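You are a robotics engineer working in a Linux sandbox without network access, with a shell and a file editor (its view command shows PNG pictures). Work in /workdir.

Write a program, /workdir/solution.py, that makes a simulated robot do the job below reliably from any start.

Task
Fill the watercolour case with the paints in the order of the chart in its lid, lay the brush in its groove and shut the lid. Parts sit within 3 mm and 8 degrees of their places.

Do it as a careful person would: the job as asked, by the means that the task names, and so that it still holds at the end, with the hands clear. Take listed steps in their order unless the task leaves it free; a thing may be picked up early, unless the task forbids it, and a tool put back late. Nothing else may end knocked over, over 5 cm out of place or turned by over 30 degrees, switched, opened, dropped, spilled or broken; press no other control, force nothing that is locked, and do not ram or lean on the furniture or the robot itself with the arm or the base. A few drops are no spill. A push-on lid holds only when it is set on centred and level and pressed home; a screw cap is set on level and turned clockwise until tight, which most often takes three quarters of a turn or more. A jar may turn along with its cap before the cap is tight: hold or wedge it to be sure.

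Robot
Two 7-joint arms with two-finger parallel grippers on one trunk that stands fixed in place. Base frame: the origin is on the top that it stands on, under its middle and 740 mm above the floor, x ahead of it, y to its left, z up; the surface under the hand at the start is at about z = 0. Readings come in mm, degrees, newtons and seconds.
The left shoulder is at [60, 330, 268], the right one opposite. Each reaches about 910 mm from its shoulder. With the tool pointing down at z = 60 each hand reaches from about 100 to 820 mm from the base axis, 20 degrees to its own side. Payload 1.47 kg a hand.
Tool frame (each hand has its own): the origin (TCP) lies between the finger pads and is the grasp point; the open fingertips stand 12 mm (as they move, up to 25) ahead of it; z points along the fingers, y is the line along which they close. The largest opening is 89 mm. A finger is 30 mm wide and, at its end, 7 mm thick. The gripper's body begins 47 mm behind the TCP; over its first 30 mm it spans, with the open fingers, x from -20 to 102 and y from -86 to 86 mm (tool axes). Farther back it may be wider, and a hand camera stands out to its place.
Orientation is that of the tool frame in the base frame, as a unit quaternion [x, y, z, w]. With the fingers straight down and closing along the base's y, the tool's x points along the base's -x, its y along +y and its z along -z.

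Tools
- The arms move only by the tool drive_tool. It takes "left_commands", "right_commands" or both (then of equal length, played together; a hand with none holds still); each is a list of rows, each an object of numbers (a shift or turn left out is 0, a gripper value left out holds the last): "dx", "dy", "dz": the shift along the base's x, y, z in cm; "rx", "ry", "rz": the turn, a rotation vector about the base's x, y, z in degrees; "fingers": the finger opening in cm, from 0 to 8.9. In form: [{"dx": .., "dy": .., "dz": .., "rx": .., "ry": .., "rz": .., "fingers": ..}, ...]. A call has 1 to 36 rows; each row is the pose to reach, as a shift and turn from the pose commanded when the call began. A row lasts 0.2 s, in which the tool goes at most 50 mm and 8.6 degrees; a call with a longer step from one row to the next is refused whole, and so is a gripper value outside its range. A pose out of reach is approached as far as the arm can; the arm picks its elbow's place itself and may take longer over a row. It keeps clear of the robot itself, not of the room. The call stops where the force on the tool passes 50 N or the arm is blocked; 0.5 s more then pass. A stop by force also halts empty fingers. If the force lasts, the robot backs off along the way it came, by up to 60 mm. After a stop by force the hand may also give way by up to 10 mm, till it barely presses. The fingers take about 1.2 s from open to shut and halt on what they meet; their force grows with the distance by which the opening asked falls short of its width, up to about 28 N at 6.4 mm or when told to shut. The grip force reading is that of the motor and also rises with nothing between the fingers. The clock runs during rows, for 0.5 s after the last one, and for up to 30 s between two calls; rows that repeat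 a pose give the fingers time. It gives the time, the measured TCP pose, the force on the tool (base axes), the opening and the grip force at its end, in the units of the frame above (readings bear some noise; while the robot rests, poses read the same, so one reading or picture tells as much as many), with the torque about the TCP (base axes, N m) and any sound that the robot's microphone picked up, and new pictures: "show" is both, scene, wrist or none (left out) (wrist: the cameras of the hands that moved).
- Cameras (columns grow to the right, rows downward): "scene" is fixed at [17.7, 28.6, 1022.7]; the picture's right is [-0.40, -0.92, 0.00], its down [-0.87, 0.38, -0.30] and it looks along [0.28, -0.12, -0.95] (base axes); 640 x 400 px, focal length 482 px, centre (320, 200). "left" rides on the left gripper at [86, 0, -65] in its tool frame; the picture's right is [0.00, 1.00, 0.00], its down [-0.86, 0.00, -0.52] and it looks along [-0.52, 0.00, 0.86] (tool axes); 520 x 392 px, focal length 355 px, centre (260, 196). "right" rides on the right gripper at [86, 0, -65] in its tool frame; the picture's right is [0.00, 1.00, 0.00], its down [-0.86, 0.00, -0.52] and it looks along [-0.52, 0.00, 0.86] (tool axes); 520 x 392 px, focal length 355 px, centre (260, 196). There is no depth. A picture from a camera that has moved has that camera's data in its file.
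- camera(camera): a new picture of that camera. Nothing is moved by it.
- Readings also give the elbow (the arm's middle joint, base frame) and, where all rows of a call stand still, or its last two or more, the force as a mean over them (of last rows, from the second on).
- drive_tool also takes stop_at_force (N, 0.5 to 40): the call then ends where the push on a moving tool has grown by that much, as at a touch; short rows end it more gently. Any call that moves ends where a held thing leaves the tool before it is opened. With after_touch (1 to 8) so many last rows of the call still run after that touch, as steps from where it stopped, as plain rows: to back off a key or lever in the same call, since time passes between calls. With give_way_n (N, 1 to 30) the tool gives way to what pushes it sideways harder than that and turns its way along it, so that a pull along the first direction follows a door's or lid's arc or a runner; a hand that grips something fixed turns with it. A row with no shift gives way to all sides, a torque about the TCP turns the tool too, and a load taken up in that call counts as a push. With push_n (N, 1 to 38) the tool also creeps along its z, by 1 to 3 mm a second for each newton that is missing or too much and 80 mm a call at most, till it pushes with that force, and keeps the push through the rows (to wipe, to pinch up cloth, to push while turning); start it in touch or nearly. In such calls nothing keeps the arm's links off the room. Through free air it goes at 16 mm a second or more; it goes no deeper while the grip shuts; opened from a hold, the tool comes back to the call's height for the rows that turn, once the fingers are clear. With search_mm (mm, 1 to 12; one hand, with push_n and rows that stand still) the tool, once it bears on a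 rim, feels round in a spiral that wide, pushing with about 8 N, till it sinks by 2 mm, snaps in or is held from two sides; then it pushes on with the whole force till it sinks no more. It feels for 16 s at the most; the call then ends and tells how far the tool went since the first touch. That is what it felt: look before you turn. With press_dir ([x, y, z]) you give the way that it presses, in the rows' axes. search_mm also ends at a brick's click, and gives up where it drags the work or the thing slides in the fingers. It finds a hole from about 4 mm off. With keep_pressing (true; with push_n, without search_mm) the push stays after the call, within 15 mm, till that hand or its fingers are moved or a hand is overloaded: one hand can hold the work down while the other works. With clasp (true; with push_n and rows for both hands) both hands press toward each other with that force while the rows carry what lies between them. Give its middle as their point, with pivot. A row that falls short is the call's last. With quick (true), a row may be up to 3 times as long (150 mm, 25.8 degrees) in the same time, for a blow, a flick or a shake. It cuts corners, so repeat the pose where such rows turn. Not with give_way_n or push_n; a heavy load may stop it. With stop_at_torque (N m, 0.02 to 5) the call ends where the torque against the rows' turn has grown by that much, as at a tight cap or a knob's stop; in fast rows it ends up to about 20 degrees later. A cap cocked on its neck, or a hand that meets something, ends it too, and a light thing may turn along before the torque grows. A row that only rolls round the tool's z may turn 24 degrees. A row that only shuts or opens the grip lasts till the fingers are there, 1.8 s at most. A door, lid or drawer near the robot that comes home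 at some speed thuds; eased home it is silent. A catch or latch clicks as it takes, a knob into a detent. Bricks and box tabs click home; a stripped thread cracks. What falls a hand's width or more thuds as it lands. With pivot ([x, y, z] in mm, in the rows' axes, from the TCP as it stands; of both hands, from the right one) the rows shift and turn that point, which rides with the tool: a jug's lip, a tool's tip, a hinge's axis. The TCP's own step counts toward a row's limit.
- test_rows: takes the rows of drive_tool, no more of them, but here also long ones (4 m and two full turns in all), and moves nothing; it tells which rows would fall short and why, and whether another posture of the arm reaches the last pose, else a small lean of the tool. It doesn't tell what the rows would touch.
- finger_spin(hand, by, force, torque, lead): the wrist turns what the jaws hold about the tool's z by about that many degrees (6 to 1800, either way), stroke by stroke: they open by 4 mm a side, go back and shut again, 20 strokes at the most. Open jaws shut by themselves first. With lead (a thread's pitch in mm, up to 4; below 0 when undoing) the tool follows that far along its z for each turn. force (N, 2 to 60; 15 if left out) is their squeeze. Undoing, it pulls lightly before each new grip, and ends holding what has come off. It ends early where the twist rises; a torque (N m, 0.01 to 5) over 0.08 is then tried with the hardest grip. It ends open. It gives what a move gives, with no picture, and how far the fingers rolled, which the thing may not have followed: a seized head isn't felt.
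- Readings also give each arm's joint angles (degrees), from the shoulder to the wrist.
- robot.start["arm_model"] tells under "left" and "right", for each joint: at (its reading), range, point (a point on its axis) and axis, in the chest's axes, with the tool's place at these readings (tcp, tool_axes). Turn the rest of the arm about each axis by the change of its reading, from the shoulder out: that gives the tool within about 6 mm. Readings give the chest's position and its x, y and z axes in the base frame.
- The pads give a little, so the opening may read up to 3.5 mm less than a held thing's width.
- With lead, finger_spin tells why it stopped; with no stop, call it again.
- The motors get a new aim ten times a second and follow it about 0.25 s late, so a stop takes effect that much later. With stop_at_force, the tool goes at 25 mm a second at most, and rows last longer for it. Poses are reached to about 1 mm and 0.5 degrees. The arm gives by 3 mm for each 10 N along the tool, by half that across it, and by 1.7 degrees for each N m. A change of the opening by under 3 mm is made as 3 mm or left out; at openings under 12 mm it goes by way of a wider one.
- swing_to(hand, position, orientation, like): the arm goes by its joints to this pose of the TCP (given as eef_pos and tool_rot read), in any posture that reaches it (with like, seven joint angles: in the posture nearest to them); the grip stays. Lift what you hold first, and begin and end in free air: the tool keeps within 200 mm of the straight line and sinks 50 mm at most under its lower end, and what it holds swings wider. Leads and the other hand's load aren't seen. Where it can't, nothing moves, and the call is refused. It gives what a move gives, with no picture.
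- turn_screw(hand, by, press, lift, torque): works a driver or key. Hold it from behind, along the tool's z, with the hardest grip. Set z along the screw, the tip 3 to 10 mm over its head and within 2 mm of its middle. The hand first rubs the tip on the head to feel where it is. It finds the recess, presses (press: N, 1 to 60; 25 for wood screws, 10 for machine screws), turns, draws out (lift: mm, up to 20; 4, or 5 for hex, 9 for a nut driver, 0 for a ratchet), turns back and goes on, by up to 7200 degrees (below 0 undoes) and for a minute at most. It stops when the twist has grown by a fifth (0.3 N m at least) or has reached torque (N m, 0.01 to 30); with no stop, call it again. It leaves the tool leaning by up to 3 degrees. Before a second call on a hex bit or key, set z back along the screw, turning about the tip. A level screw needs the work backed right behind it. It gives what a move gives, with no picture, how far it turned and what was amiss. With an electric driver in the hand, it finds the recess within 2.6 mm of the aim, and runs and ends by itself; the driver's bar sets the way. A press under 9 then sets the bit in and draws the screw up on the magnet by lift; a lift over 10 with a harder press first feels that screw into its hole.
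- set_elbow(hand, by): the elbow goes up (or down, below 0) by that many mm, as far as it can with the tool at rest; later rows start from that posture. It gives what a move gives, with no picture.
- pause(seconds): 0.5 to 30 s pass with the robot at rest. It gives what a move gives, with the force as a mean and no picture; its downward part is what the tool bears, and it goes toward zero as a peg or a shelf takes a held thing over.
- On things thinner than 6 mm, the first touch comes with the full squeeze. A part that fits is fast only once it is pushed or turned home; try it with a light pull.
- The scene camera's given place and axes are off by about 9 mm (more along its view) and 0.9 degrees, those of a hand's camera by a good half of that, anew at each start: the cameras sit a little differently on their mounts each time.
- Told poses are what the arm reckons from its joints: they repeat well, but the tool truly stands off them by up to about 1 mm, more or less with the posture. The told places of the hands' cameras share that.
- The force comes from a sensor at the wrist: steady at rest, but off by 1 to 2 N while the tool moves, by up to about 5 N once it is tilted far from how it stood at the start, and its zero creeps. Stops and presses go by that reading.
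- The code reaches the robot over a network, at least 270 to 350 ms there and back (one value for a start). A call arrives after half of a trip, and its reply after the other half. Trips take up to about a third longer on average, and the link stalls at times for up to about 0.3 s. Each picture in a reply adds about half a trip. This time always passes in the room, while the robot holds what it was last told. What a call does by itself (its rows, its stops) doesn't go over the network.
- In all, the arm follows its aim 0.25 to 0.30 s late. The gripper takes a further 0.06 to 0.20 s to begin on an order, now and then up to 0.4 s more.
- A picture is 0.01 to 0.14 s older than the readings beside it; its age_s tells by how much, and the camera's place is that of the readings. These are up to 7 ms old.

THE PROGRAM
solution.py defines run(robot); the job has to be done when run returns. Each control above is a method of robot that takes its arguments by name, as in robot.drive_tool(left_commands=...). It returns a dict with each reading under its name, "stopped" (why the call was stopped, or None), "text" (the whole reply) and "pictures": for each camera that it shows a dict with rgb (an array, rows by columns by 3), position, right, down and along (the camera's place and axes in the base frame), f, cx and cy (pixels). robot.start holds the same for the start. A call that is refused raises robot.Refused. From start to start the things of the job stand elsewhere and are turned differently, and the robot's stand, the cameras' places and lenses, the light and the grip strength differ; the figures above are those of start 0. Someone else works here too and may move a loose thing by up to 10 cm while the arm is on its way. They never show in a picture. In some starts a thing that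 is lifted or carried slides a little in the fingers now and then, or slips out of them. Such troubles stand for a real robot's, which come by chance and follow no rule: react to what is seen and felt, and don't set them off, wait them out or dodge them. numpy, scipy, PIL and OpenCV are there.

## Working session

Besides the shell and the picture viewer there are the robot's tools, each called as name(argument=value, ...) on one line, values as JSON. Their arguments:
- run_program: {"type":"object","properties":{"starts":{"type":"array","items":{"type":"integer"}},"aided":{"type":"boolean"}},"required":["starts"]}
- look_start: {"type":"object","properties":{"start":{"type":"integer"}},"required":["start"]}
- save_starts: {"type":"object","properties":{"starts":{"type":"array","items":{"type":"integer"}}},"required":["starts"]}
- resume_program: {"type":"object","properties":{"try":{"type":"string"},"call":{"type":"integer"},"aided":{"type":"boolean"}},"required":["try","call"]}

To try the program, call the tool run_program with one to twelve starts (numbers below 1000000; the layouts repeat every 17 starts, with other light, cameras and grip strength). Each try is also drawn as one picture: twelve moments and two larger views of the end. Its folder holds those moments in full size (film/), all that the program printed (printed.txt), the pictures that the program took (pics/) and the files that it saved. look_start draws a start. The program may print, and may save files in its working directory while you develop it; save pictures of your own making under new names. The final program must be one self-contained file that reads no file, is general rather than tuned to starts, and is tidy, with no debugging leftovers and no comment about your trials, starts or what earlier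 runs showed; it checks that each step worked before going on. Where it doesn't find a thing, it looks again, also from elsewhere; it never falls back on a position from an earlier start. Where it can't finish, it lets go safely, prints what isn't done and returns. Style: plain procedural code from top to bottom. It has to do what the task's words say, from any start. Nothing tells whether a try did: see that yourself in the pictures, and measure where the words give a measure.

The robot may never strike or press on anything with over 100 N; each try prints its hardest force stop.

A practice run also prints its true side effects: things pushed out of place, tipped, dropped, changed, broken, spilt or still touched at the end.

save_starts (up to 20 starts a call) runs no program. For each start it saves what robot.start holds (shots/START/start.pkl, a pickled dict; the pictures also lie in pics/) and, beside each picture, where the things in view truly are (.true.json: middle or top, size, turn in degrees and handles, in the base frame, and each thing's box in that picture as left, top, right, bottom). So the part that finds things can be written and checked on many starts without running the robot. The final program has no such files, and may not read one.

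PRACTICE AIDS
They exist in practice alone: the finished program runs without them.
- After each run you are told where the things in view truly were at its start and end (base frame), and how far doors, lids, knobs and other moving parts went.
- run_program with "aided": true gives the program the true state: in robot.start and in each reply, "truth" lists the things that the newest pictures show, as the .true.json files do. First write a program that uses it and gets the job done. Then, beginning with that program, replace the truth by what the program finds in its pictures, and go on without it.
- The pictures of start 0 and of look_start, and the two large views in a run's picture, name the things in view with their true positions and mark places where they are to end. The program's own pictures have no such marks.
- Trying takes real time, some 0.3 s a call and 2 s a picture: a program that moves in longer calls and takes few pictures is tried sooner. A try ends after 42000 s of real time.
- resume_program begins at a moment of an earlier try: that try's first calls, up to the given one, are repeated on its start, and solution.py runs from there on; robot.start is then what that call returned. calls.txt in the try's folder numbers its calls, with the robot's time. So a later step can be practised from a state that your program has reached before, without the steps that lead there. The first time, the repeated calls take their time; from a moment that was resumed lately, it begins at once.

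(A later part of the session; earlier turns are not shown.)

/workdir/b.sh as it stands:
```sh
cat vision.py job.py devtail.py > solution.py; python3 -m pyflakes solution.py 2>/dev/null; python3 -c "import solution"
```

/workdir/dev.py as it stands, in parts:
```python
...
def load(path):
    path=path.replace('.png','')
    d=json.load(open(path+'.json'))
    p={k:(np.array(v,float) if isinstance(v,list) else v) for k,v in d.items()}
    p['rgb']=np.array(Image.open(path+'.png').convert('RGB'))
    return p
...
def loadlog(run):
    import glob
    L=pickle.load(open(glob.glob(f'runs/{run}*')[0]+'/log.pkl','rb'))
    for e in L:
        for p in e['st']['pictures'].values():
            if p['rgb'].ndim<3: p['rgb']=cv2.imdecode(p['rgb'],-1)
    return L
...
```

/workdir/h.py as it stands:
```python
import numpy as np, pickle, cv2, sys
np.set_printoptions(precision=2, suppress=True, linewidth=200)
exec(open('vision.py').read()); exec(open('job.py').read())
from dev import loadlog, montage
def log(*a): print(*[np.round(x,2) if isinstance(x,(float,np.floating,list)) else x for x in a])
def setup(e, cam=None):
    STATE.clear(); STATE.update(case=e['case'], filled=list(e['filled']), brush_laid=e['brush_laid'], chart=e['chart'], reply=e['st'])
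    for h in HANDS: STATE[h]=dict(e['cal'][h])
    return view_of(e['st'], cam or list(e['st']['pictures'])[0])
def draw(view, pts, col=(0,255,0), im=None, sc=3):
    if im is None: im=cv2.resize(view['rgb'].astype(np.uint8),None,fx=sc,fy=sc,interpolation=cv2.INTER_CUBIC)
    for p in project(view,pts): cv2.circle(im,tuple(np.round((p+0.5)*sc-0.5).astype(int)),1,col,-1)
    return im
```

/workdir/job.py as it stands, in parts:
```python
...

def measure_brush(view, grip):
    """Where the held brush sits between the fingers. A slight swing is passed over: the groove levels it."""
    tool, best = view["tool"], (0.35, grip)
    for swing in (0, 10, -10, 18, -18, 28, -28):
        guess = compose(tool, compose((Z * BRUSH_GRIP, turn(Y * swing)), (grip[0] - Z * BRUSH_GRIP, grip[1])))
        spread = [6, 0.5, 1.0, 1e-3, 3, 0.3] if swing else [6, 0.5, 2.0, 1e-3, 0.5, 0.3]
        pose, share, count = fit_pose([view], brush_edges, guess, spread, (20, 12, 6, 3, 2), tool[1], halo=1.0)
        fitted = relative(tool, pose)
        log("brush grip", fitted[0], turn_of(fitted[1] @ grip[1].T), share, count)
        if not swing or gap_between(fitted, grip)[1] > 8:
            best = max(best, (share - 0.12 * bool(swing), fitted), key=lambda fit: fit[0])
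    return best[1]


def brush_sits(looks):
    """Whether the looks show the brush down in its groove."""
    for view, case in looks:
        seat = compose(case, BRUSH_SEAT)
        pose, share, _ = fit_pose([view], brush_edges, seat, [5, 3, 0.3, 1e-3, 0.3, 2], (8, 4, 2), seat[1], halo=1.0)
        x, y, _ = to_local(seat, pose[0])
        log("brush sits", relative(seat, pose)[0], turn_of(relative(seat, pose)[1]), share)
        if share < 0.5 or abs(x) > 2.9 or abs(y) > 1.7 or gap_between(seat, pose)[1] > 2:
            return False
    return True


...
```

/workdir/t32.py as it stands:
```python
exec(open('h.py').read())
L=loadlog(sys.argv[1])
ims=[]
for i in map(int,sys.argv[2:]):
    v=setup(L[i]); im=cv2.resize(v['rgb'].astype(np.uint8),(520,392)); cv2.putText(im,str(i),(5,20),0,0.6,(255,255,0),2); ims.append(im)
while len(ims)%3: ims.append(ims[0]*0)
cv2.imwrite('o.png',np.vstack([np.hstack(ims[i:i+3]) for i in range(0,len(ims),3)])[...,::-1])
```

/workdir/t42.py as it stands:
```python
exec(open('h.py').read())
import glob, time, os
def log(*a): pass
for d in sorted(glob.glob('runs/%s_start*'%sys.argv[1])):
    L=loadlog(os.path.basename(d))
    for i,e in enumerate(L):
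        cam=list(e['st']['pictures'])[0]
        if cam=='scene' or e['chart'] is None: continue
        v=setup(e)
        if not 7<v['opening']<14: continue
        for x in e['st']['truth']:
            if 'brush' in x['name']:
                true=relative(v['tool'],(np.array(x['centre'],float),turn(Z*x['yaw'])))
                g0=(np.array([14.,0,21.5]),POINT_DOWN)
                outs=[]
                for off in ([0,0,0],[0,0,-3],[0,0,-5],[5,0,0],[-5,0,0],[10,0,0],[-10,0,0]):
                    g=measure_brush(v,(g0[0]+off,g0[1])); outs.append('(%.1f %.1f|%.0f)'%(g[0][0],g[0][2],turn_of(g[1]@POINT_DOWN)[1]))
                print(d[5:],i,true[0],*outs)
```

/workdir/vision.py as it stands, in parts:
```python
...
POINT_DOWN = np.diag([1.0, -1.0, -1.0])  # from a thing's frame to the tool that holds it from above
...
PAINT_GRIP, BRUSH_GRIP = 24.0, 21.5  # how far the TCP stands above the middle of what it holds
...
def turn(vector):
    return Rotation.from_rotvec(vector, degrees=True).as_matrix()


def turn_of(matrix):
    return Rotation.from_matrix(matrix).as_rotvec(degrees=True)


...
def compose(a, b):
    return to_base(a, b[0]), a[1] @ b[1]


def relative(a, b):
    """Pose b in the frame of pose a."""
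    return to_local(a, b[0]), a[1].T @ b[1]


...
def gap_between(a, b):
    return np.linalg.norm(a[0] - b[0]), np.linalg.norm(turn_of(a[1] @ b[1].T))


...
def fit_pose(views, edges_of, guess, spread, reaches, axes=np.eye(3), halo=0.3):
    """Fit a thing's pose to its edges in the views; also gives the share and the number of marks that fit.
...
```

```bash
cd /workdir; python3 - <<'EOF'
s=open('job.py').read()
old=s[s.index('def measure_brush(view, grip):'):s.index('def brush_sits(looks):')]
new='''def measure_brush(view, grip):
    """Where the held brush sits between the fingers. A slight swing is passed over: the groove levels it."""
    tool, best = view["tool"], (0.35, grip)
    for slide, swing in [(x, 0) for x in (0, 4, -4, 8, -8)] + [(0, angle) for angle in (10, -10, 18, -18, 28, -28)]:
        guess = compose(tool, compose(([slide, 0, BRUSH_GRIP], turn(Y * swing)), (grip[0] - Z * BRUSH_GRIP, grip[1])))
        spread = [6, 0.5, 1.0, 1e-3, 3, 0.3] if swing else [6, 0.5, 2.0, 1e-3, 0.5, 0.3]
        pose, share, count = fit_pose([view], brush_edges, guess, spread, (20, 12, 6, 3, 2), tool[1], halo=1.0)
        fitted = relative(tool, pose)
        log("brush grip", fitted[0], turn_of(fitted[1] @ grip[1].T), share, count)
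        if not swing or gap_between(fitted, grip)[1] > 8:
            best = max(best, (share - 0.12 * bool(swing) - 0.005 * abs(slide), fitted), key=lambda fit: fit[0])
    return best[1]


'''
open('job.py','w').write(s.replace(old,new))
EOF
python3 t42.py 031;  python3 t42.py 021 | cut -c1-200; python3 - <<'EOF'
import pickle,numpy as np
np.set_printoptions(precision=1,suppress=True)
for r in pickle.load(open('g031.pkl','rb')):
    g=r[4][4]
    if abs(g[2]-24)>1.2 or abs(g[3])>3: print(r[0],r[1],r[2],r[3],g)
EOF
grep -h "brush grip" runs/031_start26/log.txt; python3 t32.py 031_start26 47
```

```text
031_start17 44 [14.25 -0.05 20.73] (14.5 21.7|0) (14.6 21.6|0) (14.6 21.5|0) (14.5 21.7|0) (14.5 21.7|0) (14.5 21.7|0) (14.5 21.7|0)
031_start18 47 [14.14  0.27 21.88] (14.5 22.4|-0) (14.5 22.2|-0) (14.5 22.2|-0) (14.5 22.4|-0) (14.5 22.4|-0) (14.5 22.4|-0) (14.5 22.4|-0)
031_start19 44 [14.24  0.35 22.32] (13.8 22.3|-0) (13.8 22.3|-0) (13.8 22.2|-0) (13.8 22.4|0) (13.8 22.4|-0) (13.8 22.3|-0) (13.8 22.3|-0)
031_start20 45 [13.45 -0.21 20.93] (14.0 21.5|-0) (14.0 21.4|-0) (14.0 21.3|-0) (14.0 21.5|-0) (13.9 21.5|-0) (14.0 21.5|-0) (13.9 21.5|-0)
031_start21 43 [12.73 -0.36 23.44] (13.2 24.0|-1) (13.3 23.8|-1) (13.3 23.8|-1) (13.2 23.9|-1) (13.2 24.0|-1) (13.2 23.9|-1) (13.2 23.9|-1)
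031_start22 46 [14.66 -0.3  21.49] (14.9 22.0|-0) (14.9 21.9|0) (14.9 21.8|0) (14.9 22.0|-0) (14.9 21.9|-0) (14.9 21.9|-0) (14.8 22.0|0)
031_start23 45 [15.09  0.13 22.55] (14.6 22.3|-0) (14.6 22.1|-0) (14.7 22.1|-0) (14.6 22.3|-0) (14.6 22.3|-0) (14.6 22.3|-0) (14.6 22.3|-0)
031_start24 42 [14.21 -0.37 20.94] (14.7 22.0|-0) (14.7 22.0|-0) (14.7 21.9|-0) (14.7 22.0|-0) (14.7 22.1|-0) (14.7 22.0|-0) (14.7 22.1|-0)
031_start25 87 [13.51  0.71 22.71] (14.4 22.6|-1) (14.4 22.5|-1) (14.5 22.4|-1) (14.4 22.6|-1) (14.4 22.6|-1) (14.4 22.6|-1) (14.4 22.6|-1)
031_start26 47 [13.97  0.31 21.92] (14.7 25.0|-0) (13.8 20.9|-9) (13.7 20.0|-11) (14.7 25.0|-0) (14.7 25.0|-0) (14.7 25.0|-0) (14.7 25.0|-0)
031_start27 48 [13.46  0.89 21.94] (13.2 22.1|-1) (13.2 22.0|-1) (13.2 22.0|-1) (13.2 22.1|-1) (13.2 22.1|-1) (13.2 22.1|-1) (13.2 22.1|-1)
031_start28 46 [14.67  0.28 20.68] (14.1 21.7|-1) (14.1 21.5|-1) (14.2 21.3|-1) (14.1 21.6|-1) (14.1 21.7|-1) (14.1 21.6|-1) (14.1 21.7|-1)
021_start1 47 [13.92  0.39 21.78] (14.4 21.9|-1) (14.4 21.8|-1) (14.4 21.8|-1) (14.4 21.8|-1) (14.4 21.9|-1) (14.4 21.8|-1) (14.4 21.9|-1)
021_start10 42 [12.76  0.29 23.25] (13.0 23.4|-1) (13.0 23.3|-1) (13.0 23.0|-1) (13.0 23.4|-1) (13.0 23.4|-1) (13.0 23.4|-1) (13.0 23.4|-1)
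021_start11 54 [14.33  0.44 22.42] (14.1 23.2|-0) (14.1 23.0|-0) (14.1 23.0|-0) (14.1 23.2|-0) (14.1 23.2|-0) (14.1 23.2|-0) (14.1 23.1|-0)
021_start12 47 [14.2  -0.28 21.43] (14.2 21.6|-1) (14.3 21.4|-1) (14.3 21.4|-1) (14.2 21.6|-1) (14.2 21.6|-1) (14.2 21.6|-1) (14.2 21.6|-1)
021_start14 47 [13.92  0.39 21.78] (14.4 21.9|-1) (14.4 21.8|-1) (14.4 21.8|-1) (14.4 21.8|-1) (14.4 21.9|-1) (14.4 21.8|-1) (14.4 21.9|-1)
021_start3 43 [13.38  0.39 21.83] (14.1 22.6|-0) (14.1 22.6|-0) (14.1 22.3|-0) (14.1 22.7|-0) (14.0 22.5|-0) (14.1 22.6|-0) (14.1 22.6|-0)
021_start4 46 [14.28  0.21 23.07] (13.7 23.2|-0) (13.7 23.1|-0) (13.8 23.0|-0) (13.7 23.3|-0) (13.7 23.2|-0) (13.7 23.3|-0) (13.7 23.2|-0)
021_start5 44 [13.47 -0.04 21.79] (14.3 21.7|-1) (14.4 21.6|-0) (14.4 21.6|-0) (14.3 21.7|-0) (14.3 21.7|-1) (14.3 21.7|-1) (14.3 21.7|-1)
021_start6 43 [14.41 -0.12 22.19] (14.3 22.0|0) (14.3 21.9|-0) (14.3 21.9|-0) (14.3 22.0|-0) (14.3 22.0|0) (14.3 22.0|0) (14.2 22.0|-0)
021_start7 47 [11.88  0.38 23.32] (12.5 23.8|-1) (12.6 23.7|-1) (12.6 23.6|-1) (12.5 23.8|-1) (12.5 23.8|-1) (12.5 23.8|-1) (12.5 23.8|-1)
021_start8 46 [13.73  0.74 21.78] (13.9 22.8|0) (14.0 22.7|-0) (14.0 22.6|-0) (13.9 22.8|0) (13.9 22.8|0) (13.9 22.8|0) (13.9 22.8|0)
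021_start9 50 [12.67 -0.9  22.36] (13.5 22.8|-0) (13.6 22.7|-0) (12.1 19.6|-9) (13.5 22.8|-0) (13.5 22.8|-0) (13.5 22.8|-0) (13.5 22.8|-0)
021_start9 60 [12.72 -0.33 25.3 ] (13.7 25.8|-0) (13.8 25.7|-0) (12.4 20.6|-13) (13.7 25.8|-0) (13.7 25.8|-0) (13.7 25.8|-0) (13.7 25.8|-0)
031_start19 32 blue [-0.6  0.2 26.3] [ 0.1  0.1 25.7  0.6  0. ]
031_start25 19 orange [-1.3 -0.3 28.5] [-0.7  0.1 29.   1.1  0.1]
031_start25 20 orange [-1.2 -0.3 28.5] [-0.6  0.1 28.9  1.1  0.1]
031_start25 21 orange [-1.2  0.  26.7] [-0.5  0.1 27.1  5.5  0.1]
031_start25 22 orange [-1.4 -0.  26.8] [-0.3  0.1 26.9  5.6  0. ]
031_start25 23 orange [-0.4  0.5 26.5] [-0.3  0.1 26.8  5.6  0. ]
031_start25 24 orange [ 0.6 -0.1 21.7] [ 1.7  0.2 21.9 15.4  0.1]
031_start25 25 orange [ 1.3  0.4 21.6] [ 1.7  0.1 22.  15.2  0.1]
031_start25 35 orange [-0.2 -0.  22.6] [ 0.2  0.1 22.8  1.6  0. ]
031_start25 36 orange [-0.5 -0.1 23.1] [ 0.1  0.1 22.8  1.   0. ]
031_start25 47 orange [-0.7  0.  22.9] [-0.3  0.1 22.7  1.5  0. ]
031_start25 65 red [-0.8 -0.2 25.4] [-1.  -0.5 25.4  0.1  0. ]
031_start25 69 purple [-1.   0.3 25.7] [-0.1  0.1 26.2  0.9  0. ]
031_start25 70 purple [-0.2  0.4 25.7] [-0.   0.2 26.1  1.1  0. ]
031_start25 96 yellow [-0.6  0.1 25.4] [ -0.8  -0.5  24.9 -20.5   0. ]
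031_start25 110 orange [ 0.1 -0.4 26.7] [ 0.  -0.5 26.  -0.1  0. ]
031_start26 28 purple [-0.4  0.7 26. ] [-0.1  0.  25.5  0.6  0. ]
031_start28 28 purple [-0.2  0.3 27.1] [ 0.4  0.  26.2 -0.4  0. ]
 354.9 brush grip [13.84 -0.27 22.25] [-0.    0.1   0.48] 0.61 69
 354.9 brush grip [14.86 -0.02 22.28] [-0.01  4.79  0.12] 0.32 40
 354.9 brush grip [12.23  0.26 25.37] [-0.   -9.03 -0.06] 0.49 54
 354.9 brush grip [11.62 -0.11 18.69] [-0.02 11.2   0.14] 0.29 36
 354.9 brush grip [12.27  0.18 27.08] [  0.02 -17.21   0.15] 0.48 52
 354.9 brush grip [ 7.93 -0.12 16.43] [ 0.03 23.14 -0.11] 0.29 37
 354.9 brush grip [13.92  0.12 29.21] [ -0.03 -26.72  -0.11] 0.42 45
```

```bash
cd /workdir; python3 - <<'EOF'
s=open('job.py').read()
old=s[s.index('    tool, best = view["tool"], (0.35, grip)'):s.index('def brush_sits(looks):')]
new='''    tool, best = view["tool"], (0.35, grip)
    starts = [(x, z, 0) for z in (0, 3) for x in (0, 4, -4, 8, -8)] + [(0, 0, a) for a in (10, -10, 18, -18, 28, -28)]
    for x, z, swing in starts:
        guess = compose(tool, compose(([x, 0, BRUSH_GRIP + z], turn(Y * swing)), (grip[0] - Z * BRUSH_GRIP, grip[1])))
        spread = [6, 0.5, 1.0, 1e-3, 3, 0.3] if swing else [6, 0.5, 2.0, 1e-3, 0.5, 0.3]
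        pose, share, count = fit_pose([view], brush_edges, guess, spread, (20, 12, 6, 3, 2), tool[1], halo=1.0)
        fitted = relative(tool, pose)
        log("brush grip", fitted[0], turn_of(fitted[1] @ grip[1].T), share, count)
        if not swing or gap_between(fitted, grip)[1] > 8:
            best = max(best, (share - 0.12 * bool(swing) - 0.005 * np.hypot(x, z), fitted), key=lambda fit: fit[0])
    return best[1]


'''
open('job.py','w').write(s.replace(old,new))
EOF
python3 t42.py 031 | cut -c1-200;  python3 t42.py 021 | cut -c1-200 | tail -3; cat > t43.py <<'EOF'
exec(open('h.py').read())
L=loadlog('031_start26'); v=setup(L[47])
measure_brush(v,(np.array([14.,0,21.5]),POINT_DOWN))
EOF
python3 t43.py
```

```text
031_start17 44 [14.25 -0.05 20.73] (14.5 21.8|0) (14.6 21.6|0) (14.6 21.5|0) (14.5 21.8|0) (14.5 21.7|0) (14.5 21.8|0) (14.5 21.8|0)
031_start18 47 [14.14  0.27 21.88] (14.4 22.5|-0) (14.5 22.4|-0) (14.5 22.2|-0) (14.4 22.5|-0) (14.5 22.4|-0) (14.4 22.5|0) (14.5 22.4|-0)
031_start19 44 [14.24  0.35 22.32] (13.8 22.3|-0) (13.8 22.3|-0) (13.8 22.3|-0) (13.8 22.4|0) (13.8 22.4|-0) (13.8 22.3|-0) (13.8 22.3|-0)
031_start20 45 [13.45 -0.21 20.93] (14.0 21.5|-0) (14.0 21.5|-0) (14.0 21.5|-0) (14.0 21.5|-0) (13.9 21.5|-0) (14.0 21.5|-0) (13.9 21.5|-0)
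031_start21 43 [12.73 -0.36 23.44] (13.2 24.0|-1) (13.3 23.8|-1) (13.3 23.8|-1) (13.2 24.0|-1) (13.2 24.0|-1) (13.3 24.2|-0) (13.2 24.0|-1)
031_start22 46 [14.66 -0.3  21.49] (14.8 22.0|-0) (14.9 21.9|0) (14.9 21.8|0) (14.8 22.0|-0) (14.8 22.1|-0) (14.8 22.0|-0) (14.8 22.0|-0)
031_start23 45 [15.09  0.13 22.55] (14.6 22.3|-0) (14.6 22.3|-0) (14.6 22.2|-0) (14.6 22.3|-0) (14.6 22.3|-0) (14.6 22.3|-0) (14.6 22.5|-0)
031_start24 42 [14.21 -0.37 20.94] (14.7 22.0|-0) (14.7 22.0|-0) (14.7 21.9|-0) (14.7 22.0|-0) (14.7 22.1|-0) (14.7 22.0|-0) (14.7 22.1|-0)
031_start25 87 [13.51  0.71 22.71] (14.4 22.6|-1) (14.4 22.5|-1) (14.4 22.5|-1) (14.4 22.6|-1) (14.4 22.7|-1) (14.4 22.6|-1) (14.4 22.7|-1)
031_start26 47 [13.97  0.31 21.92] (14.7 25.0|-0) (13.8 20.9|-9) (13.7 20.0|-11) (14.7 25.0|-0) (14.6 25.1|-0) (14.7 25.0|-0) (14.7 25.0|-0)
031_start27 48 [13.46  0.89 21.94] (13.2 22.2|-1) (13.2 22.0|-1) (13.2 22.0|-1) (13.2 22.1|-1) (13.2 22.1|-1) (13.2 22.2|-1) (13.2 22.2|-1)
031_start28 46 [14.67  0.28 20.68] (14.0 21.6|-1) (14.1 21.5|-1) (14.2 21.3|-1) (14.0 21.7|-1) (14.0 21.7|-1) (14.0 21.7|-1) (14.0 21.7|-1)
021_start8 46 [13.73  0.74 21.78] (13.9 22.9|0) (13.9 22.8|0) (14.0 22.7|-0) (13.9 22.8|0) (13.9 22.9|0) (13.9 22.9|0) (13.9 22.9|0)
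021_start9 50 [12.67 -0.9  22.36] (13.4 22.9|-0) (13.6 22.7|-0) (12.1 19.6|-9) (13.5 22.8|-0) (13.5 22.8|-0) (13.5 22.8|-0) (13.4 22.8|-1)
021_start9 60 [12.72 -0.33 25.3 ] (13.7 25.8|-0) (13.8 25.7|-0) (13.8 25.7|-0) (13.7 25.8|-0) (13.7 25.8|-0) (13.7 25.8|-0) (13.7 25.9|-0)
brush grip [14.67  0.05 25.  ] [ 0.   -0.38  0.06] 0.45 57
brush grip [14.68  0.05 24.97] [ 0.   -0.39  0.06] 0.44 56
brush grip [14.67  0.06 24.97] [ 0.   -0.42  0.05] 0.45 57
brush grip [21.16 -0.11 20.88] [-0.   -0.19  0.12] 0.11 14
brush grip [ 9.17 -0.27 21.58] [0.   0.16 0.38] 0.4 46
brush grip [14.59  0.04 25.13] [ 0.   -0.44  0.07] 0.42 53
brush grip [14.6   0.05 25.1 ] [ 0.   -0.45  0.06] 0.44 56
brush grip [14.58  0.05 25.13] [ 0.   -0.45  0.07] 0.44 56
brush grip [20.63 -0.03 25.14] [-0.    0.   -0.08] 0.23 29
brush grip [ 8.18 -0.29 24.66] [0.   0.16 0.44] 0.39 48
brush grip [11.26 -0.17 19.17] [-0.02  3.63  0.19] 0.35 44
brush grip [13.97 -0.14 23.41] [ 0.03 -4.75  0.34] 0.62 71
brush grip [ 9.93 -0.04 17.08] [ 0.02 10.82 -0.1 ] 0.27 34
brush grip [12.11  0.24 25.86] [ -0.   -16.07  -0.02] 0.52 57
brush grip [ 6.48  0.1  14.94] [ 0.09 22.42 -0.34] 0.29 36
brush grip [12.37  0.18 27.97] [  0.03 -26.77   0.12] 0.41 44
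```

View /workdir/o.png

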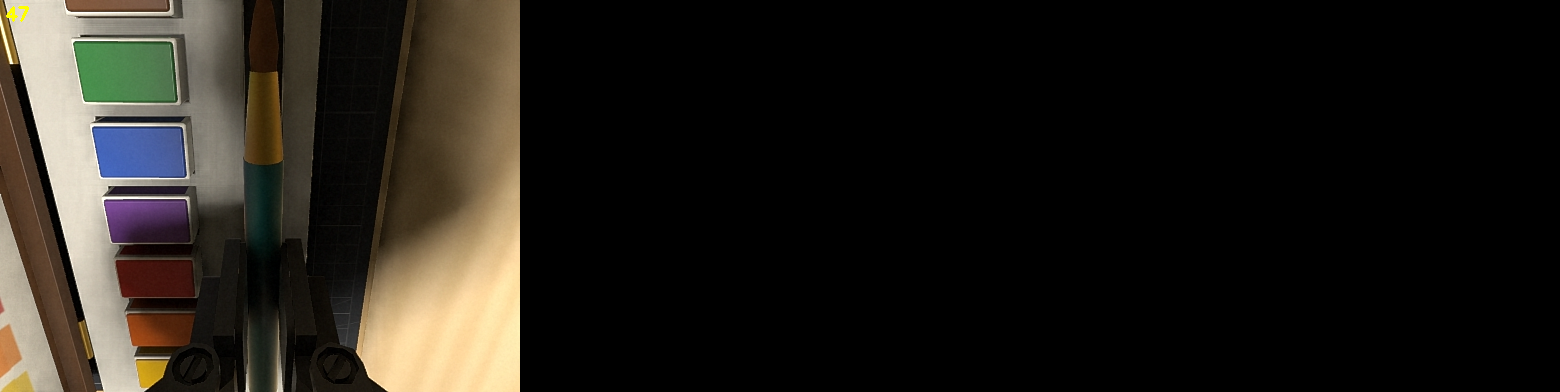

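```bash
cd /workdir; sh b.sh; cp job.py job_v7.py
```

```text
(no output)
```

run_program(starts=[25,29,30,31,32,33,34,35,47,49,50,64], aided=true)

```text
start 25: the program ran to its end; ended at 437 s after 206 calls; force stops 0; side effects: none; picture: runs/032_start25/film.png
truly, at the start (base frame, mm): watercolour case middle [300.0, -104.0, 17.0], turned -99.0 degrees; yellow paint block middle [292.0, 181.0, 17.0], turned -84.0 degrees; orange paint block middle [329.0, -324.0, 17.0], turned -105.0 degrees; red paint block middle [386.0, 146.0, 17.0], turned -76.0 degrees; purple paint block middle [388.0, -418.0, 17.0], turned -96.0 degrees; blue paint block middle [381.0, 206.0, 17.0], turned -85.0 degrees; green paint block middle [286.0, 106.0, 17.0], turned -102.0 degrees; brown paint block middle [400.0, -299.0, 17.0], turned -80.0 degrees; travel brush middle [256.0, -350.0, 23.0], turned -94.0 degrees; watercolour case lid middle [380.0, -117.0, 68.0], turned to 112.0 degrees (shut 0.0, open 112.0); leaflet middle [607.0, -99.0, 133.0], turned -90.0 degrees; black craft board middle [334.0, -109.0, 5.0], turned -99.0 degrees; teal paint block middle [401.0, -357.0, 17.0], turned -87.0 degrees; pink paint block middle [381.0, 87.0, 17.0], turned -93.0 degrees; black craft board middle [342.0, -355.0, 11.0], turned -93.0 degrees; black craft board middle [342.0, 146.0, 5.0], turned -90.0 degrees
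truly, at the end (base frame, mm): watercolour case middle [300.0, -104.0, 17.0], turned -99.0 degrees; teal paint block middle [401.0, -357.0, 17.0], turned -87.0 degrees; black craft board middle [342.0, 146.0, 5.0], turned -90.0 degrees; black craft board middle [342.0, -355.0, 11.0], turned -93.0 degrees; pink paint block middle [381.0, 87.0, 17.0], turned -93.0 degrees; watercolour case lid middle [300.0, -104.0, 37.0], turned to -0.0 degrees (shut 0.0, open 112.0); black craft board middle [334.0, -109.0, 5.0], turned -99.0 degrees; leaflet middle [607.0, -99.0, 133.0], turned -90.0 degrees
truly, parts that move: watercolour case lid turns from 0 (shut) to 112 (open) degrees: 112 at the start, -0 to 112 on the way, -0 at the end

start 29: the program ran to its end; ended at 401 s after 188 calls; force stops 0; side effects: none; picture: runs/032_start29/film.png
truly, at the start (base frame, mm): watercolour case middle [298.0, -115.0, 17.0], turned -88.0 degrees; yellow paint block middle [289.0, 182.0, 17.0], turned -84.0 degrees; orange paint block middle [326.0, -314.0, 17.0], turned -102.0 degrees; red paint block middle [383.0, 147.0, 17.0], turned -76.0 degrees; purple paint block middle [391.0, -405.0, 17.0], turned -93.0 degrees; blue paint block middle [379.0, 206.0, 17.0], turned -85.0 degrees; green paint block middle [283.0, 107.0, 17.0], turned -102.0 degrees; brown paint block middle [396.0, -285.0, 17.0], turned -76.0 degrees; travel brush middle [255.0, -344.0, 23.0], turned -91.0 degrees; watercolour case lid middle [379.0, -112.0, 68.0], turned to 112.0 degrees (shut 0.0, open 112.0); leaflet middle [607.0, -99.0, 133.0], turned -90.0 degrees; pink paint block middle [378.0, 87.0, 17.0], turned -93.0 degrees; black craft board middle [333.0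, -114.0, 5.0], turned -88.0 degrees; teal paint block middle [400.0, -343.0, 17.0], turned -83.0 degrees; black craft board middle [338.0, 147.0, 5.0], turned -90.0 degrees; black craft board middle [341.0, -344.0, 11.0], turned -90.0 degrees
truly, at the end (base frame, mm): watercolour case middle [298.0, -115.0, 17.0], turned -88.0 degrees; black craft board middle [338.0, 147.0, 5.0], turned -90.0 degrees; teal paint block middle [400.0, -343.0, 17.0], turned -83.0 degrees; black craft board middle [341.0, -344.0, 11.0], turned -90.0 degrees; pink paint block middle [378.0, 87.0, 17.0], turned -93.0 degrees; watercolour case lid middle [298.0, -115.0, 37.0], turned to -0.0 degrees (shut 0.0, open 112.0); black craft board middle [333.0, -114.0, 5.0], turned -88.0 degrees; leaflet middle [607.0, -99.0, 133.0], turned -90.0 degrees
truly, parts that move: watercolour case lid turns from 0 (shut) to 112 (open) degrees: 112 at the start, -0 to 112 on the way, -0 at the end

start 30: the program ran to its end; ended at 419 s after 194 calls; force stops 0; side effects: none; picture: runs/032_start30/film.png
truly, at the start (base frame, mm): watercolour case middle [272.0, -134.0, 17.0], turned -90.0 degrees; yellow paint block middle [256.0, 146.0, 17.0], turned -84.0 degrees; orange paint block middle [293.0, -386.0, 17.0], turned -100.0 degrees; red paint block middle [351.0, 111.0, 17.0], turned -76.0 degrees; purple paint block middle [362.0, -474.0, 17.0], turned -91.0 degrees; blue paint block middle [346.0, 171.0, 17.0], turned -85.0 degrees; green paint block middle [251.0, 71.0, 17.0], turned -102.0 degrees; brown paint block middle [361.0, -355.0, 17.0], turned -74.0 degrees; travel brush middle [223.0, -420.0, 23.0], turned -88.0 degrees; watercolour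 case lid middle [353.0, -134.0, 68.0], turned to 112.0 degrees (shut 0.0, open 112.0); teal paint block middle [368.0, -412.0, 17.0], turned -81.0 degrees; leaflet middle [573.0, -133.0, 133.0], turned -92.0 degrees; pink paint block middle [346.0, 52.0, 17.0], turned -93.0 degrees; black craft board middle [309.0, -416.0, 11.0], turned -87.0 degrees; black craft board middle [307.0, -134.0, 5.0], turned -90.0 degrees; black craft board middle [306.0, 111.0, 5.0], turned -90.0 degrees
truly, at the end (base frame, mm): watercolour case middle [271.0, -134.0, 17.0], turned -90.0 degrees; teal paint block middle [368.0, -412.0, 17.0], turned -81.0 degrees; black craft board middle [309.0, -416.0, 11.0], turned -87.0 degrees; black craft board middle [306.0, 111.0, 5.0], turned -90.0 degrees; pink paint block middle [346.0, 52.0, 17.0], turned -93.0 degrees; watercolour case lid middle [271.0, -134.0, 37.0], turned to -0.0 degrees (shut 0.0, open 112.0); black craft board middle [307.0, -134.0, 5.0], turned -90.0 degrees; leaflet middle [573.0, -133.0, 133.0], turned -92.0 degrees
truly, parts that move: watercolour case lid turns from 0 (shut) to 112 (open) degrees: 112 at the start, -0 to 112 on the way, -0 at the end

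start 31: the program ran to its end; ended at 404 s after 188 calls; force stops 0; side effects: none; picture: runs/032_start31/film.png
truly, at the start (base frame, mm): watercolour case middle [311.0, -111.0, 17.0], turned -87.0 degrees; yellow paint block middle [292.0, 181.0, 17.0], turned -84.0 degrees; orange paint block middle [336.0, -339.0, 17.0], turned -95.0 degrees; red paint block middle [387.0, 146.0, 17.0], turned -76.0 degrees; purple paint block middle [412.0, -421.0, 17.0], turned -86.0 degrees; blue paint block middle [381.0, 206.0, 17.0], turned -85.0 degrees; green paint block middle [286.0, 106.0, 17.0], turned -102.0 degrees; brown paint block middle [402.0, -302.0, 17.0], turned -69.0 degrees; watercolour case lid middle [392.0, -106.0, 68.0], turned to 112.0 degrees (shut 0.0, open 112.0); leaflet middle [610.0, -98.0, 133.0], turned -89.0 degrees; black craft board middle [345.0, -109.0, 5.0], turned -87.0 degrees; pink paint block middle [381.0, 87.0, 17.0], turned -93.0 degrees; teal paint block middle [413.0, -359.0, 17.0], turned -76.0 degrees; black craft board middle [355.0, -367.0, 11.0], turned -83.0 degrees; black craft board middle [342.0, 146.0, 5.0], turned -90.0 degrees
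truly, at the end (base frame, mm): watercolour case middle [311.0, -111.0, 17.0], turned -87.0 degrees; teal paint block middle [413.0, -359.0, 17.0], turned -76.0 degrees; black craft board middle [355.0, -367.0, 11.0], turned -83.0 degrees; black craft board middle [342.0, 146.0, 5.0], turned -90.0 degrees; pink paint block middle [381.0, 87.0, 17.0], turned -93.0 degrees; watercolour case lid middle [311.0, -111.0, 37.0], turned to -0.0 degrees (shut 0.0, open 112.0); black craft board middle [345.0, -109.0, 5.0], turned -87.0 degrees; leaflet middle [610.0, -98.0, 133.0], turned -89.0 degrees
truly, parts that move: watercolour case lid turns from 0 (shut) to 112 (open) degrees: 112 at the start, -0 to 112 on the way, -0 at the end

start 32: the program ran to its end; ended at 429 s after 203 calls; force stops 0; side effects: none; picture: runs/032_start32/film.png
truly, at the start (base frame, mm): watercolour case middle [309.0, 110.0, 17.0], turned -113.0 degrees; yellow paint block middle [292.0, 393.0, 17.0], turned -84.0 degrees; orange paint block middle [327.0, -104.0, 23.0], turned -102.0 degrees; red paint block middle [387.0, 358.0, 17.0], turned -76.0 degrees; purple paint block middle [391.0, -193.0, 18.0], turned -90.0 degrees; blue paint block middle [381.0, 418.0, 17.0], turned -85.0 degrees; green paint block middle [286.0, 319.0, 17.0], turned -102.0 degrees; brown paint block middle [396.0, -74.0, 25.0], turned -75.0 degrees; travel brush middle [255.0, -135.0, 28.0], turned -90.0 degrees; teal paint block middle [402.0, -133.0, 22.0], turned -84.0 degrees; watercolour case lid middle [384.0, 78.0, 68.0], turned to 112.0 degrees (shut 0.0, open 112.0); black craft board middle [342.0, -133.0, 16.0], turned -90.0 degrees; black craft board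 middle [341.0, 96.0, 5.0], turned -113.0 degrees; pink paint block middle [381.0, 300.0, 17.0], turned -92.0 degrees; leaflet middle [607.0, 113.0, 133.0], turned -90.0 degrees; black craft board middle [342.0, 358.0, 5.0], turned -90.0 degrees
truly, at the end (base frame, mm): watercolour case middle [310.0, 110.0, 17.0], turned -113.0 degrees; yellow paint block middle [351.0, 178.0, 27.0], turned -113.0 degrees; orange paint block middle [340.0, 154.0, 27.0], turned 67.0 degrees; red paint block middle [330.0, 130.0, 27.0], turned -114.0 degrees; purple paint block middle [320.0, 106.0, 27.0], turned 67.0 degrees; blue paint block middle [310.0, 82.0, 27.0], turned -113.0 degrees; green paint block middle [299.0, 58.0, 27.0], turned -113.0 degrees; teal paint block middle [402.0, -133.0, 22.0], turned -84.0 degrees; black craft board middle [342.0, -133.0, 16.0], turned -90.0 degrees; black craft board middle [342.0, 358.0, 5.0], turned -90.0 degrees; pink paint block middle [381.0, 300.0, 17.0], turned -92.0 degrees; watercolour case lid middle [310.0, 110.0, 37.0], turned to -0.0 degrees (shut 0.0, open 112.0); black craft board middle [342.0, 96.0, 5.0], turned -113.0 degrees; leaflet middle [607.0, 113.0, 133.0], turned -90.0 degrees
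truly, parts that move: watercolour case lid turns from 0 (shut) to 112 (open) degrees: 112 at the start, -0 to 112 on the way, -0 at the end
Stopped: the case was not found. Not done: the lid.

start 33: the program ran to its end; ended at 445 s after 217 calls; force stops 0; side effects: none; picture: runs/032_start33/film.png
truly, at the start (base frame, mm): watercolour case middle [299.0, 85.0, 17.0], turned -82.0 degrees; yellow paint block middle [292.0, 393.0, 17.0], turned -84.0 degrees; orange paint block middle [326.0, -103.0, 23.0], turned -102.0 degrees; red paint block middle [387.0, 358.0, 17.0], turned -76.0 degrees; purple paint block middle [397.0, -198.0, 18.0], turned -95.0 degrees; blue paint block middle [381.0, 418.0, 17.0], turned -85.0 degrees; green paint block middle [286.0, 319.0, 17.0], turned -102.0 degrees; brown paint block middle [395.0, -75.0, 24.0], turned -79.0 degrees; travel brush middle [256.0, -133.0, 27.0], turned -89.0 degrees; teal paint block middle [405.0, -139.0, 21.0], turned -86.0 degrees; black craft board middle [342.0, -133.0, 15.0], turned -90.0 degrees; watercolour case lid middle [380.0, 96.0, 68.0], turned to 112.0 degrees (shut 0.0, open 112.0); leaflet middle [607.0, 113.0, 133.0], turned -90.0 degrees; black craft board middle [334.0, 90.0, 5.0], turned -82.0 degrees; pink paint block middle [381.0, 300.0, 17.0], turned -91.0 degrees; black craft board middle [342.0, 358.0, 5.0], turned -90.0 degrees
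truly, at the end (base frame, mm): watercolour case middle [299.0, 85.0, 17.0], turned -82.0 degrees; yellow paint block middle [299.0, 164.0, 27.0], turned -82.0 degrees; orange paint block middle [302.0, 138.0, 27.0], turned -81.0 degrees; red paint block middle [306.0, 112.0, 27.0], turned -82.0 degrees; purple paint block middle [311.0, 87.0, 27.0], turned -82.0 degrees; blue paint block middle [314.0, 60.0, 27.0], turned -82.0 degrees; green paint block middle [318.0, 35.0, 27.0], turned -82.0 degrees; black craft board middle [342.0, 358.0, 5.0], turned -90.0 degrees; teal paint block middle [405.0, -139.0, 21.0], turned -86.0 degrees; pink paint block middle [381.0, 300.0, 17.0], turned -91.0 degrees; black craft board middle [342.0, -133.0, 15.0], turned -90.0 degrees; watercolour case lid middle [299.0, 85.0, 37.0], turned to -0.0 degrees (shut 0.0, open 112.0); black craft board middle [334.0, 90.0, 5.0], turned -82.0 degrees; leaflet middle [607.0, 113.0, 133.0], turned -90.0 degrees
truly, parts that move: watercolour case lid turns from 0 (shut) to 112 (open) degrees: 112 at the start, -0 to 112 on the way, -0 at the end

start 34: the program ran to its end; ended at 397 s after 183 calls; force stops 0; side effects: none; picture: runs/032_start34/film.png
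truly, at the start (base frame, mm): watercolour case middle [301.0, -115.0, 17.0], turned -87.0 degrees; yellow paint block middle [292.0, 181.0, 17.0], turned -84.0 degrees; orange paint block middle [325.0, -336.0, 17.0], turned -101.0 degrees; red paint block middle [387.0, 146.0, 17.0], turned -76.0 degrees; purple paint block middle [391.0, -426.0, 17.0], turned -92.0 degrees; blue paint block middle [381.0, 206.0, 17.0], turned -85.0 degrees; green paint block middle [286.0, 106.0, 17.0], turned -102.0 degrees; brown paint block middle [394.0, -306.0, 17.0], turned -76.0 degrees; travel brush middle [255.0, -368.0, 23.0], turned -90.0 degrees; watercolour case lid middle [382.0, -110.0, 68.0], turned to 112.0 degrees (shut 0.0, open 112.0); black craft board middle [340.0, -366.0, 11.0], turned -89.0 degrees; teal paint block middle [399.0, -364.0, 17.0], turned -82.0 degrees; leaflet middle [607.0, -99.0, 133.0], turned -90.0 degrees; black craft board middle [336.0, -113.0, 5.0], turned -87.0 degrees; pink paint block middle [381.0, 87.0, 17.0], turned -93.0 degrees; black craft board middle [342.0, 146.0, 5.0], turned -90.0 degrees
truly, at the end (base frame, mm): watercolour case middle [301.0, -115.0, 17.0], turned -87.0 degrees; teal paint block middle [399.0, -364.0, 17.0], turned -82.0 degrees; black craft board middle [342.0, 146.0, 5.0], turned -90.0 degrees; black craft board middle [340.0, -366.0, 11.0], turned -89.0 degrees; pink paint block middle [381.0, 87.0, 17.0], turned -93.0 degrees; watercolour case lid middle [301.0, -115.0, 37.0], turned to -0.0 degrees (shut 0.0, open 112.0); black craft board middle [336.0, -113.0, 5.0], turned -87.0 degrees; leaflet middle [607.0, -99.0, 133.0], turned -90.0 degrees
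truly, parts that move: watercolour case lid turns from 0 (shut) to 112 (open) degrees: 112 at the start, -0 to 112 on the way, -0 at the end

start 35: the program ran to its end; ended at 420 s after 192 calls; force stops 0; side effects: none; picture: runs/032_start35/film.png
truly, at the start (base frame, mm): watercolour case middle [305.0, -115.0, 17.0], turned -83.0 degrees; orange paint block middle [326.0, -314.0, 17.0], turned -102.0 degrees; red paint block middle [391.0, 153.0, 17.0], turned -75.0 degrees; purple paint block middle [391.0, -405.0, 17.0], turned -93.0 degrees; blue paint block middle [385.0, 213.0, 17.0], turned -84.0 degrees; brown paint block middle [396.0, -285.0, 17.0], turned -76.0 degrees; travel brush middle [255.0, -344.0, 23.0], turned -91.0 degrees; watercolour case lid middle [385.0, -106.0, 68.0], turned to 112.0 degrees (shut 0.0, open 112.0); black craft board middle [339.0, -111.0, 5.0], turned -83.0 degrees; leaflet middle [607.0, -99.0, 133.0], turned -90.0 degrees; pink paint block middle [386.0, 94.0, 17.0], turned -92.0 degrees; teal paint block middle [400.0, -343.0, 17.0], turned -83.0 degrees; black craft board middle [341.0, -344.0, 11.0], turned -90.0 degrees; black craft board middle [346.0, 152.0, 5.0], turned -89.0 degrees
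truly, at the end (base frame, mm): watercolour case middle [305.0, -115.0, 17.0], turned -83.0 degrees; black craft board middle [346.0, 152.0, 5.0], turned -89.0 degrees; teal paint block middle [400.0, -343.0, 17.0], turned -83.0 degrees; black craft board middle [341.0, -344.0, 11.0], turned -90.0 degrees; pink paint block middle [386.0, 94.0, 17.0], turned -92.0 degrees; watercolour case lid middle [305.0, -115.0, 37.0], turned to -0.0 degrees (shut 0.0, open 112.0); black craft board middle [339.0, -111.0, 5.0], turned -83.0 degrees; leaflet middle [607.0, -99.0, 133.0], turned -90.0 degrees
truly, parts that move: watercolour case lid turns from 0 (shut) to 112 (open) degrees: 112 at the start, -0 to 112 on the way, -0 at the end

start 47: the program ran to its end; ended at 418 s after 197 calls; force stops 0; side effects: none; picture: runs/032_start47/film.png
truly, at the start (base frame, mm): watercolour case middle [272.0, -134.0, 17.0], turned -90.0 degrees; yellow paint block middle [256.0, 146.0, 17.0], turned -84.0 degrees; orange paint block middle [293.0, -386.0, 17.0], turned -100.0 degrees; red paint block middle [351.0, 111.0, 17.0], turned -76.0 degrees; purple paint block middle [362.0, -474.0, 17.0], turned -91.0 degrees; blue paint block middle [346.0, 171.0, 17.0], turned -85.0 degrees; green paint block middle [251.0, 71.0, 17.0], turned -102.0 degrees; brown paint block middle [361.0, -355.0, 17.0], turned -74.0 degrees; travel brush middle [223.0, -420.0, 23.0], turned -88.0 degrees; leaflet middle [573.0, -133.0, 133.0], turned -92.0 degrees; teal paint block middle [368.0, -412.0, 17.0], turned -81.0 degrees; watercolour case lid middle [353.0, -134.0, 68.0], turned to 112.0 degrees (shut 0.0, open 112.0); black craft board middle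 [309.0, -416.0, 11.0], turned -87.0 degrees; pink paint block middle [346.0, 52.0, 17.0], turned -93.0 degrees; black craft board middle [306.0, 111.0, 5.0], turned -90.0 degrees; black craft board middle [307.0, -134.0, 5.0], turned -90.0 degrees
truly, at the end (base frame, mm): watercolour case middle [272.0, -134.0, 17.0], turned -90.0 degrees; teal paint block middle [368.0, -412.0, 17.0], turned -81.0 degrees; black craft board middle [309.0, -416.0, 11.0], turned -87.0 degrees; black craft board middle [306.0, 111.0, 5.0], turned -90.0 degrees; pink paint block middle [346.0, 52.0, 17.0], turned -93.0 degrees; watercolour case lid middle [272.0, -134.0, 37.0], turned to -0.0 degrees (shut 0.0, open 112.0); black craft board middle [307.0, -134.0, 5.0], turned -90.0 degrees; leaflet middle [573.0, -133.0, 133.0], turned -92.0 degrees
truly, parts that move: watercolour case lid turns from 0 (shut) to 112 (open) degrees: 112 at the start, -0 to 112 on the way, -0 at the end

start 49: the program ran to its end; ended at 413 s after 198 calls; force stops 0; side effects: none; picture: runs/032_start49/film.png
truly, at the start (base frame, mm): watercolour case middle [309.0, 110.0, 17.0], turned -113.0 degrees; yellow paint block middle [292.0, 393.0, 17.0], turned -84.0 degrees; orange paint block middle [327.0, -104.0, 23.0], turned -102.0 degrees; red paint block middle [387.0, 358.0, 17.0], turned -76.0 degrees; purple paint block middle [391.0, -193.0, 18.0], turned -90.0 degrees; blue paint block middle [381.0, 418.0, 17.0], turned -85.0 degrees; green paint block middle [286.0, 319.0, 17.0], turned -102.0 degrees; brown paint block middle [396.0, -74.0, 25.0], turned -75.0 degrees; travel brush middle [255.0, -135.0, 28.0], turned -90.0 degrees; teal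 paint block middle [402.0, -133.0, 22.0], turned -84.0 degrees; black craft board middle [342.0, -133.0, 16.0], turned -90.0 degrees; watercolour case lid middle [384.0, 78.0, 68.0], turned to 112.0 degrees (shut 0.0, open 112.0); leaflet middle [607.0, 113.0, 133.0], turned -90.0 degrees; pink paint block middle [381.0, 300.0, 17.0], turned -92.0 degrees; black craft board middle [341.0, 96.0, 5.0], turned -113.0 degrees; black craft board middle [342.0, 358.0, 5.0], turned -90.0 degrees
truly, at the end (base frame, mm): watercolour case middle [309.0, 110.0, 17.0], turned -113.0 degrees; yellow paint block middle [351.0, 178.0, 27.0], turned -114.0 degrees; orange paint block middle [340.0, 153.0, 27.0], turned 67.0 degrees; red paint block middle [330.0, 130.0, 27.0], turned -113.0 degrees; purple paint block middle [319.0, 106.0, 27.0], turned 67.0 degrees; blue paint block middle [310.0, 82.0, 27.0], turned -113.0 degrees; green paint block middle [299.0, 59.0, 27.0], turned -113.0 degrees; teal paint block middle [402.0, -133.0, 22.0], turned -84.0 degrees; black craft board middle [342.0, -133.0, 16.0], turned -90.0 degrees; black craft board middle [342.0, 358.0, 5.0], turned -90.0 degrees; pink paint block middle [381.0, 300.0, 17.0], turned -92.0 degrees; black craft board middle [342.0, 96.0, 5.0], turned -113.0 degrees; watercolour case lid middle [309.0, 110.0, 37.0], turned to -0.0 degrees (shut 0.0, open 112.0); leaflet middle [607.0, 113.0, 133.0], turned -90.0 degrees
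truly, parts that move: watercolour case lid turns from 0 (shut) to 112 (open) degrees: 112 at the start, -0 to 112 on the way, -0 at the end

start 50: the program ran to its end; ended at 503 s after 243 calls; force stops 0; side effects: none; picture: runs/032_start50/film.png
truly, at the start (base frame, mm): watercolour case middle [299.0, 85.0, 17.0], turned -82.0 degrees; yellow paint block middle [292.0, 393.0, 17.0], turned -84.0 degrees; orange paint block middle [326.0, -103.0, 23.0], turned -102.0 degrees; red paint block middle [387.0, 358.0, 17.0], turned -76.0 degrees; purple paint block middle [397.0, -198.0, 18.0], turned -95.0 degrees; blue paint block middle [381.0, 418.0, 17.0], turned -85.0 degrees; green paint block middle [286.0, 319.0, 17.0], turned -102.0 degrees; brown paint block middle [395.0, -75.0, 24.0], turned -79.0 degrees; travel brush middle [256.0, -133.0, 27.0], turned -89.0 degrees; watercolour case lid middle [380.0, 96.0, 68.0], turned to 112.0 degrees (shut 0.0, open 112.0); teal paint block middle [405.0, -139.0, 21.0], turned -86.0 degrees; black craft board middle [342.0, -133.0, 15.0], turned -90.0 degrees; leaflet middle [607.0, 113.0, 133.0], turned -90.0 degrees; pink paint block middle [381.0, 300.0, 17.0], turned -91.0 degrees; black craft board middle [334.0, 90.0, 5.0], turned -82.0 degrees; black craft board middle [342.0, 358.0, 5.0], turned -90.0 degrees
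truly, at the end (base frame, mm): watercolour case middle [299.0, 85.0, 17.0], turned -82.0 degrees; yellow paint block middle [299.0, 164.0, 27.0], turned -82.0 degrees; orange paint block middle [303.0, 137.0, 27.0], turned -81.0 degrees; red paint block middle [307.0, 112.0, 27.0], turned -82.0 degrees; purple paint block middle [310.0, 86.0, 27.0], turned -82.0 degrees; blue paint block middle [314.0, 61.0, 27.0], turned -82.0 degrees; green paint block middle [318.0, 35.0, 27.0], turned -82.0 degrees; black craft board middle [342.0, 358.0, 5.0], turned -90.0 degrees; teal paint block middle [405.0, -139.0, 21.0], turned -86.0 degrees; pink paint block middle [381.0, 300.0, 17.0], turned -91.0 degrees; black craft board middle [342.0, -133.0, 15.0], turned -90.0 degrees; watercolour case lid middle [299.0, 85.0, 37.0], turned to -0.0 degrees (shut 0.0, open 112.0); black craft board middle [334.0, 90.0, 5.0], turned -82.0 degrees; leaflet middle [607.0, 113.0, 133.0], turned -90.0 degrees
truly, parts that move: watercolour case lid turns from 0 (shut) to 112 (open) degrees: 112 at the start, -0 to 112 on the way, -0 at the end

start 64: the program ran to its end; ended at 393 s after 185 calls; force stops 0; side effects: none; picture: runs/032_start64/film.png
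truly, at the start (base frame, mm): watercolour case middle [272.0, -134.0, 17.0], turned -90.0 degrees; orange paint block middle [293.0, -386.0, 17.0], turned -100.0 degrees; red paint block middle [351.0, 111.0, 17.0], turned -76.0 degrees; purple paint block middle [362.0, -474.0, 17.0], turned -91.0 degrees; blue paint block middle [346.0, 171.0, 17.0], turned -85.0 degrees; brown paint block middle [361.0, -355.0, 17.0], turned -74.0 degrees; travel brush middle [224.0, -420.0, 23.0], turned -88.0 degrees; watercolour case lid middle [353.0, -134.0, 68.0], turned to 112.0 degrees (shut 0.0, open 112.0); teal paint block middle [368.0, -412.0, 17.0], turned -81.0 degrees; leaflet middle [573.0, -133.0, 133.0], turned -92.0 degrees; black craft board middle [309.0, -416.0, 11.0], turned -87.0 degrees; black craft board middle [307.0, -134.0, 5.0], turned -90.0 degrees; pink paint block middle [346.0, 52.0, 17.0], turned -93.0 degrees; black craft board middle [306.0, 111.0, 5.0], turned -90.0 degrees
truly, at the end (base frame, mm): watercolour case middle [272.0, -134.0, 17.0], turned -90.0 degrees; teal paint block middle [368.0, -412.0, 17.0], turned -81.0 degrees; black craft board middle [309.0, -416.0, 11.0], turned -87.0 degrees; black craft board middle [306.0, 111.0, 5.0], turned -90.0 degrees; pink paint block middle [346.0, 52.0, 17.0], turned -93.0 degrees; watercolour case lid middle [272.0, -134.0, 37.0], turned to -0.0 degrees (shut 0.0, open 112.0); black craft board middle [307.0, -134.0, 5.0], turned -90.0 degrees; leaflet middle [573.0, -133.0, 133.0], turned -92.0 degrees
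truly, parts that move: watercolour case lid turns from 0 (shut) to 112 (open) degrees: 112 at the start, -0 to 112 on the way, -0 at the end
```

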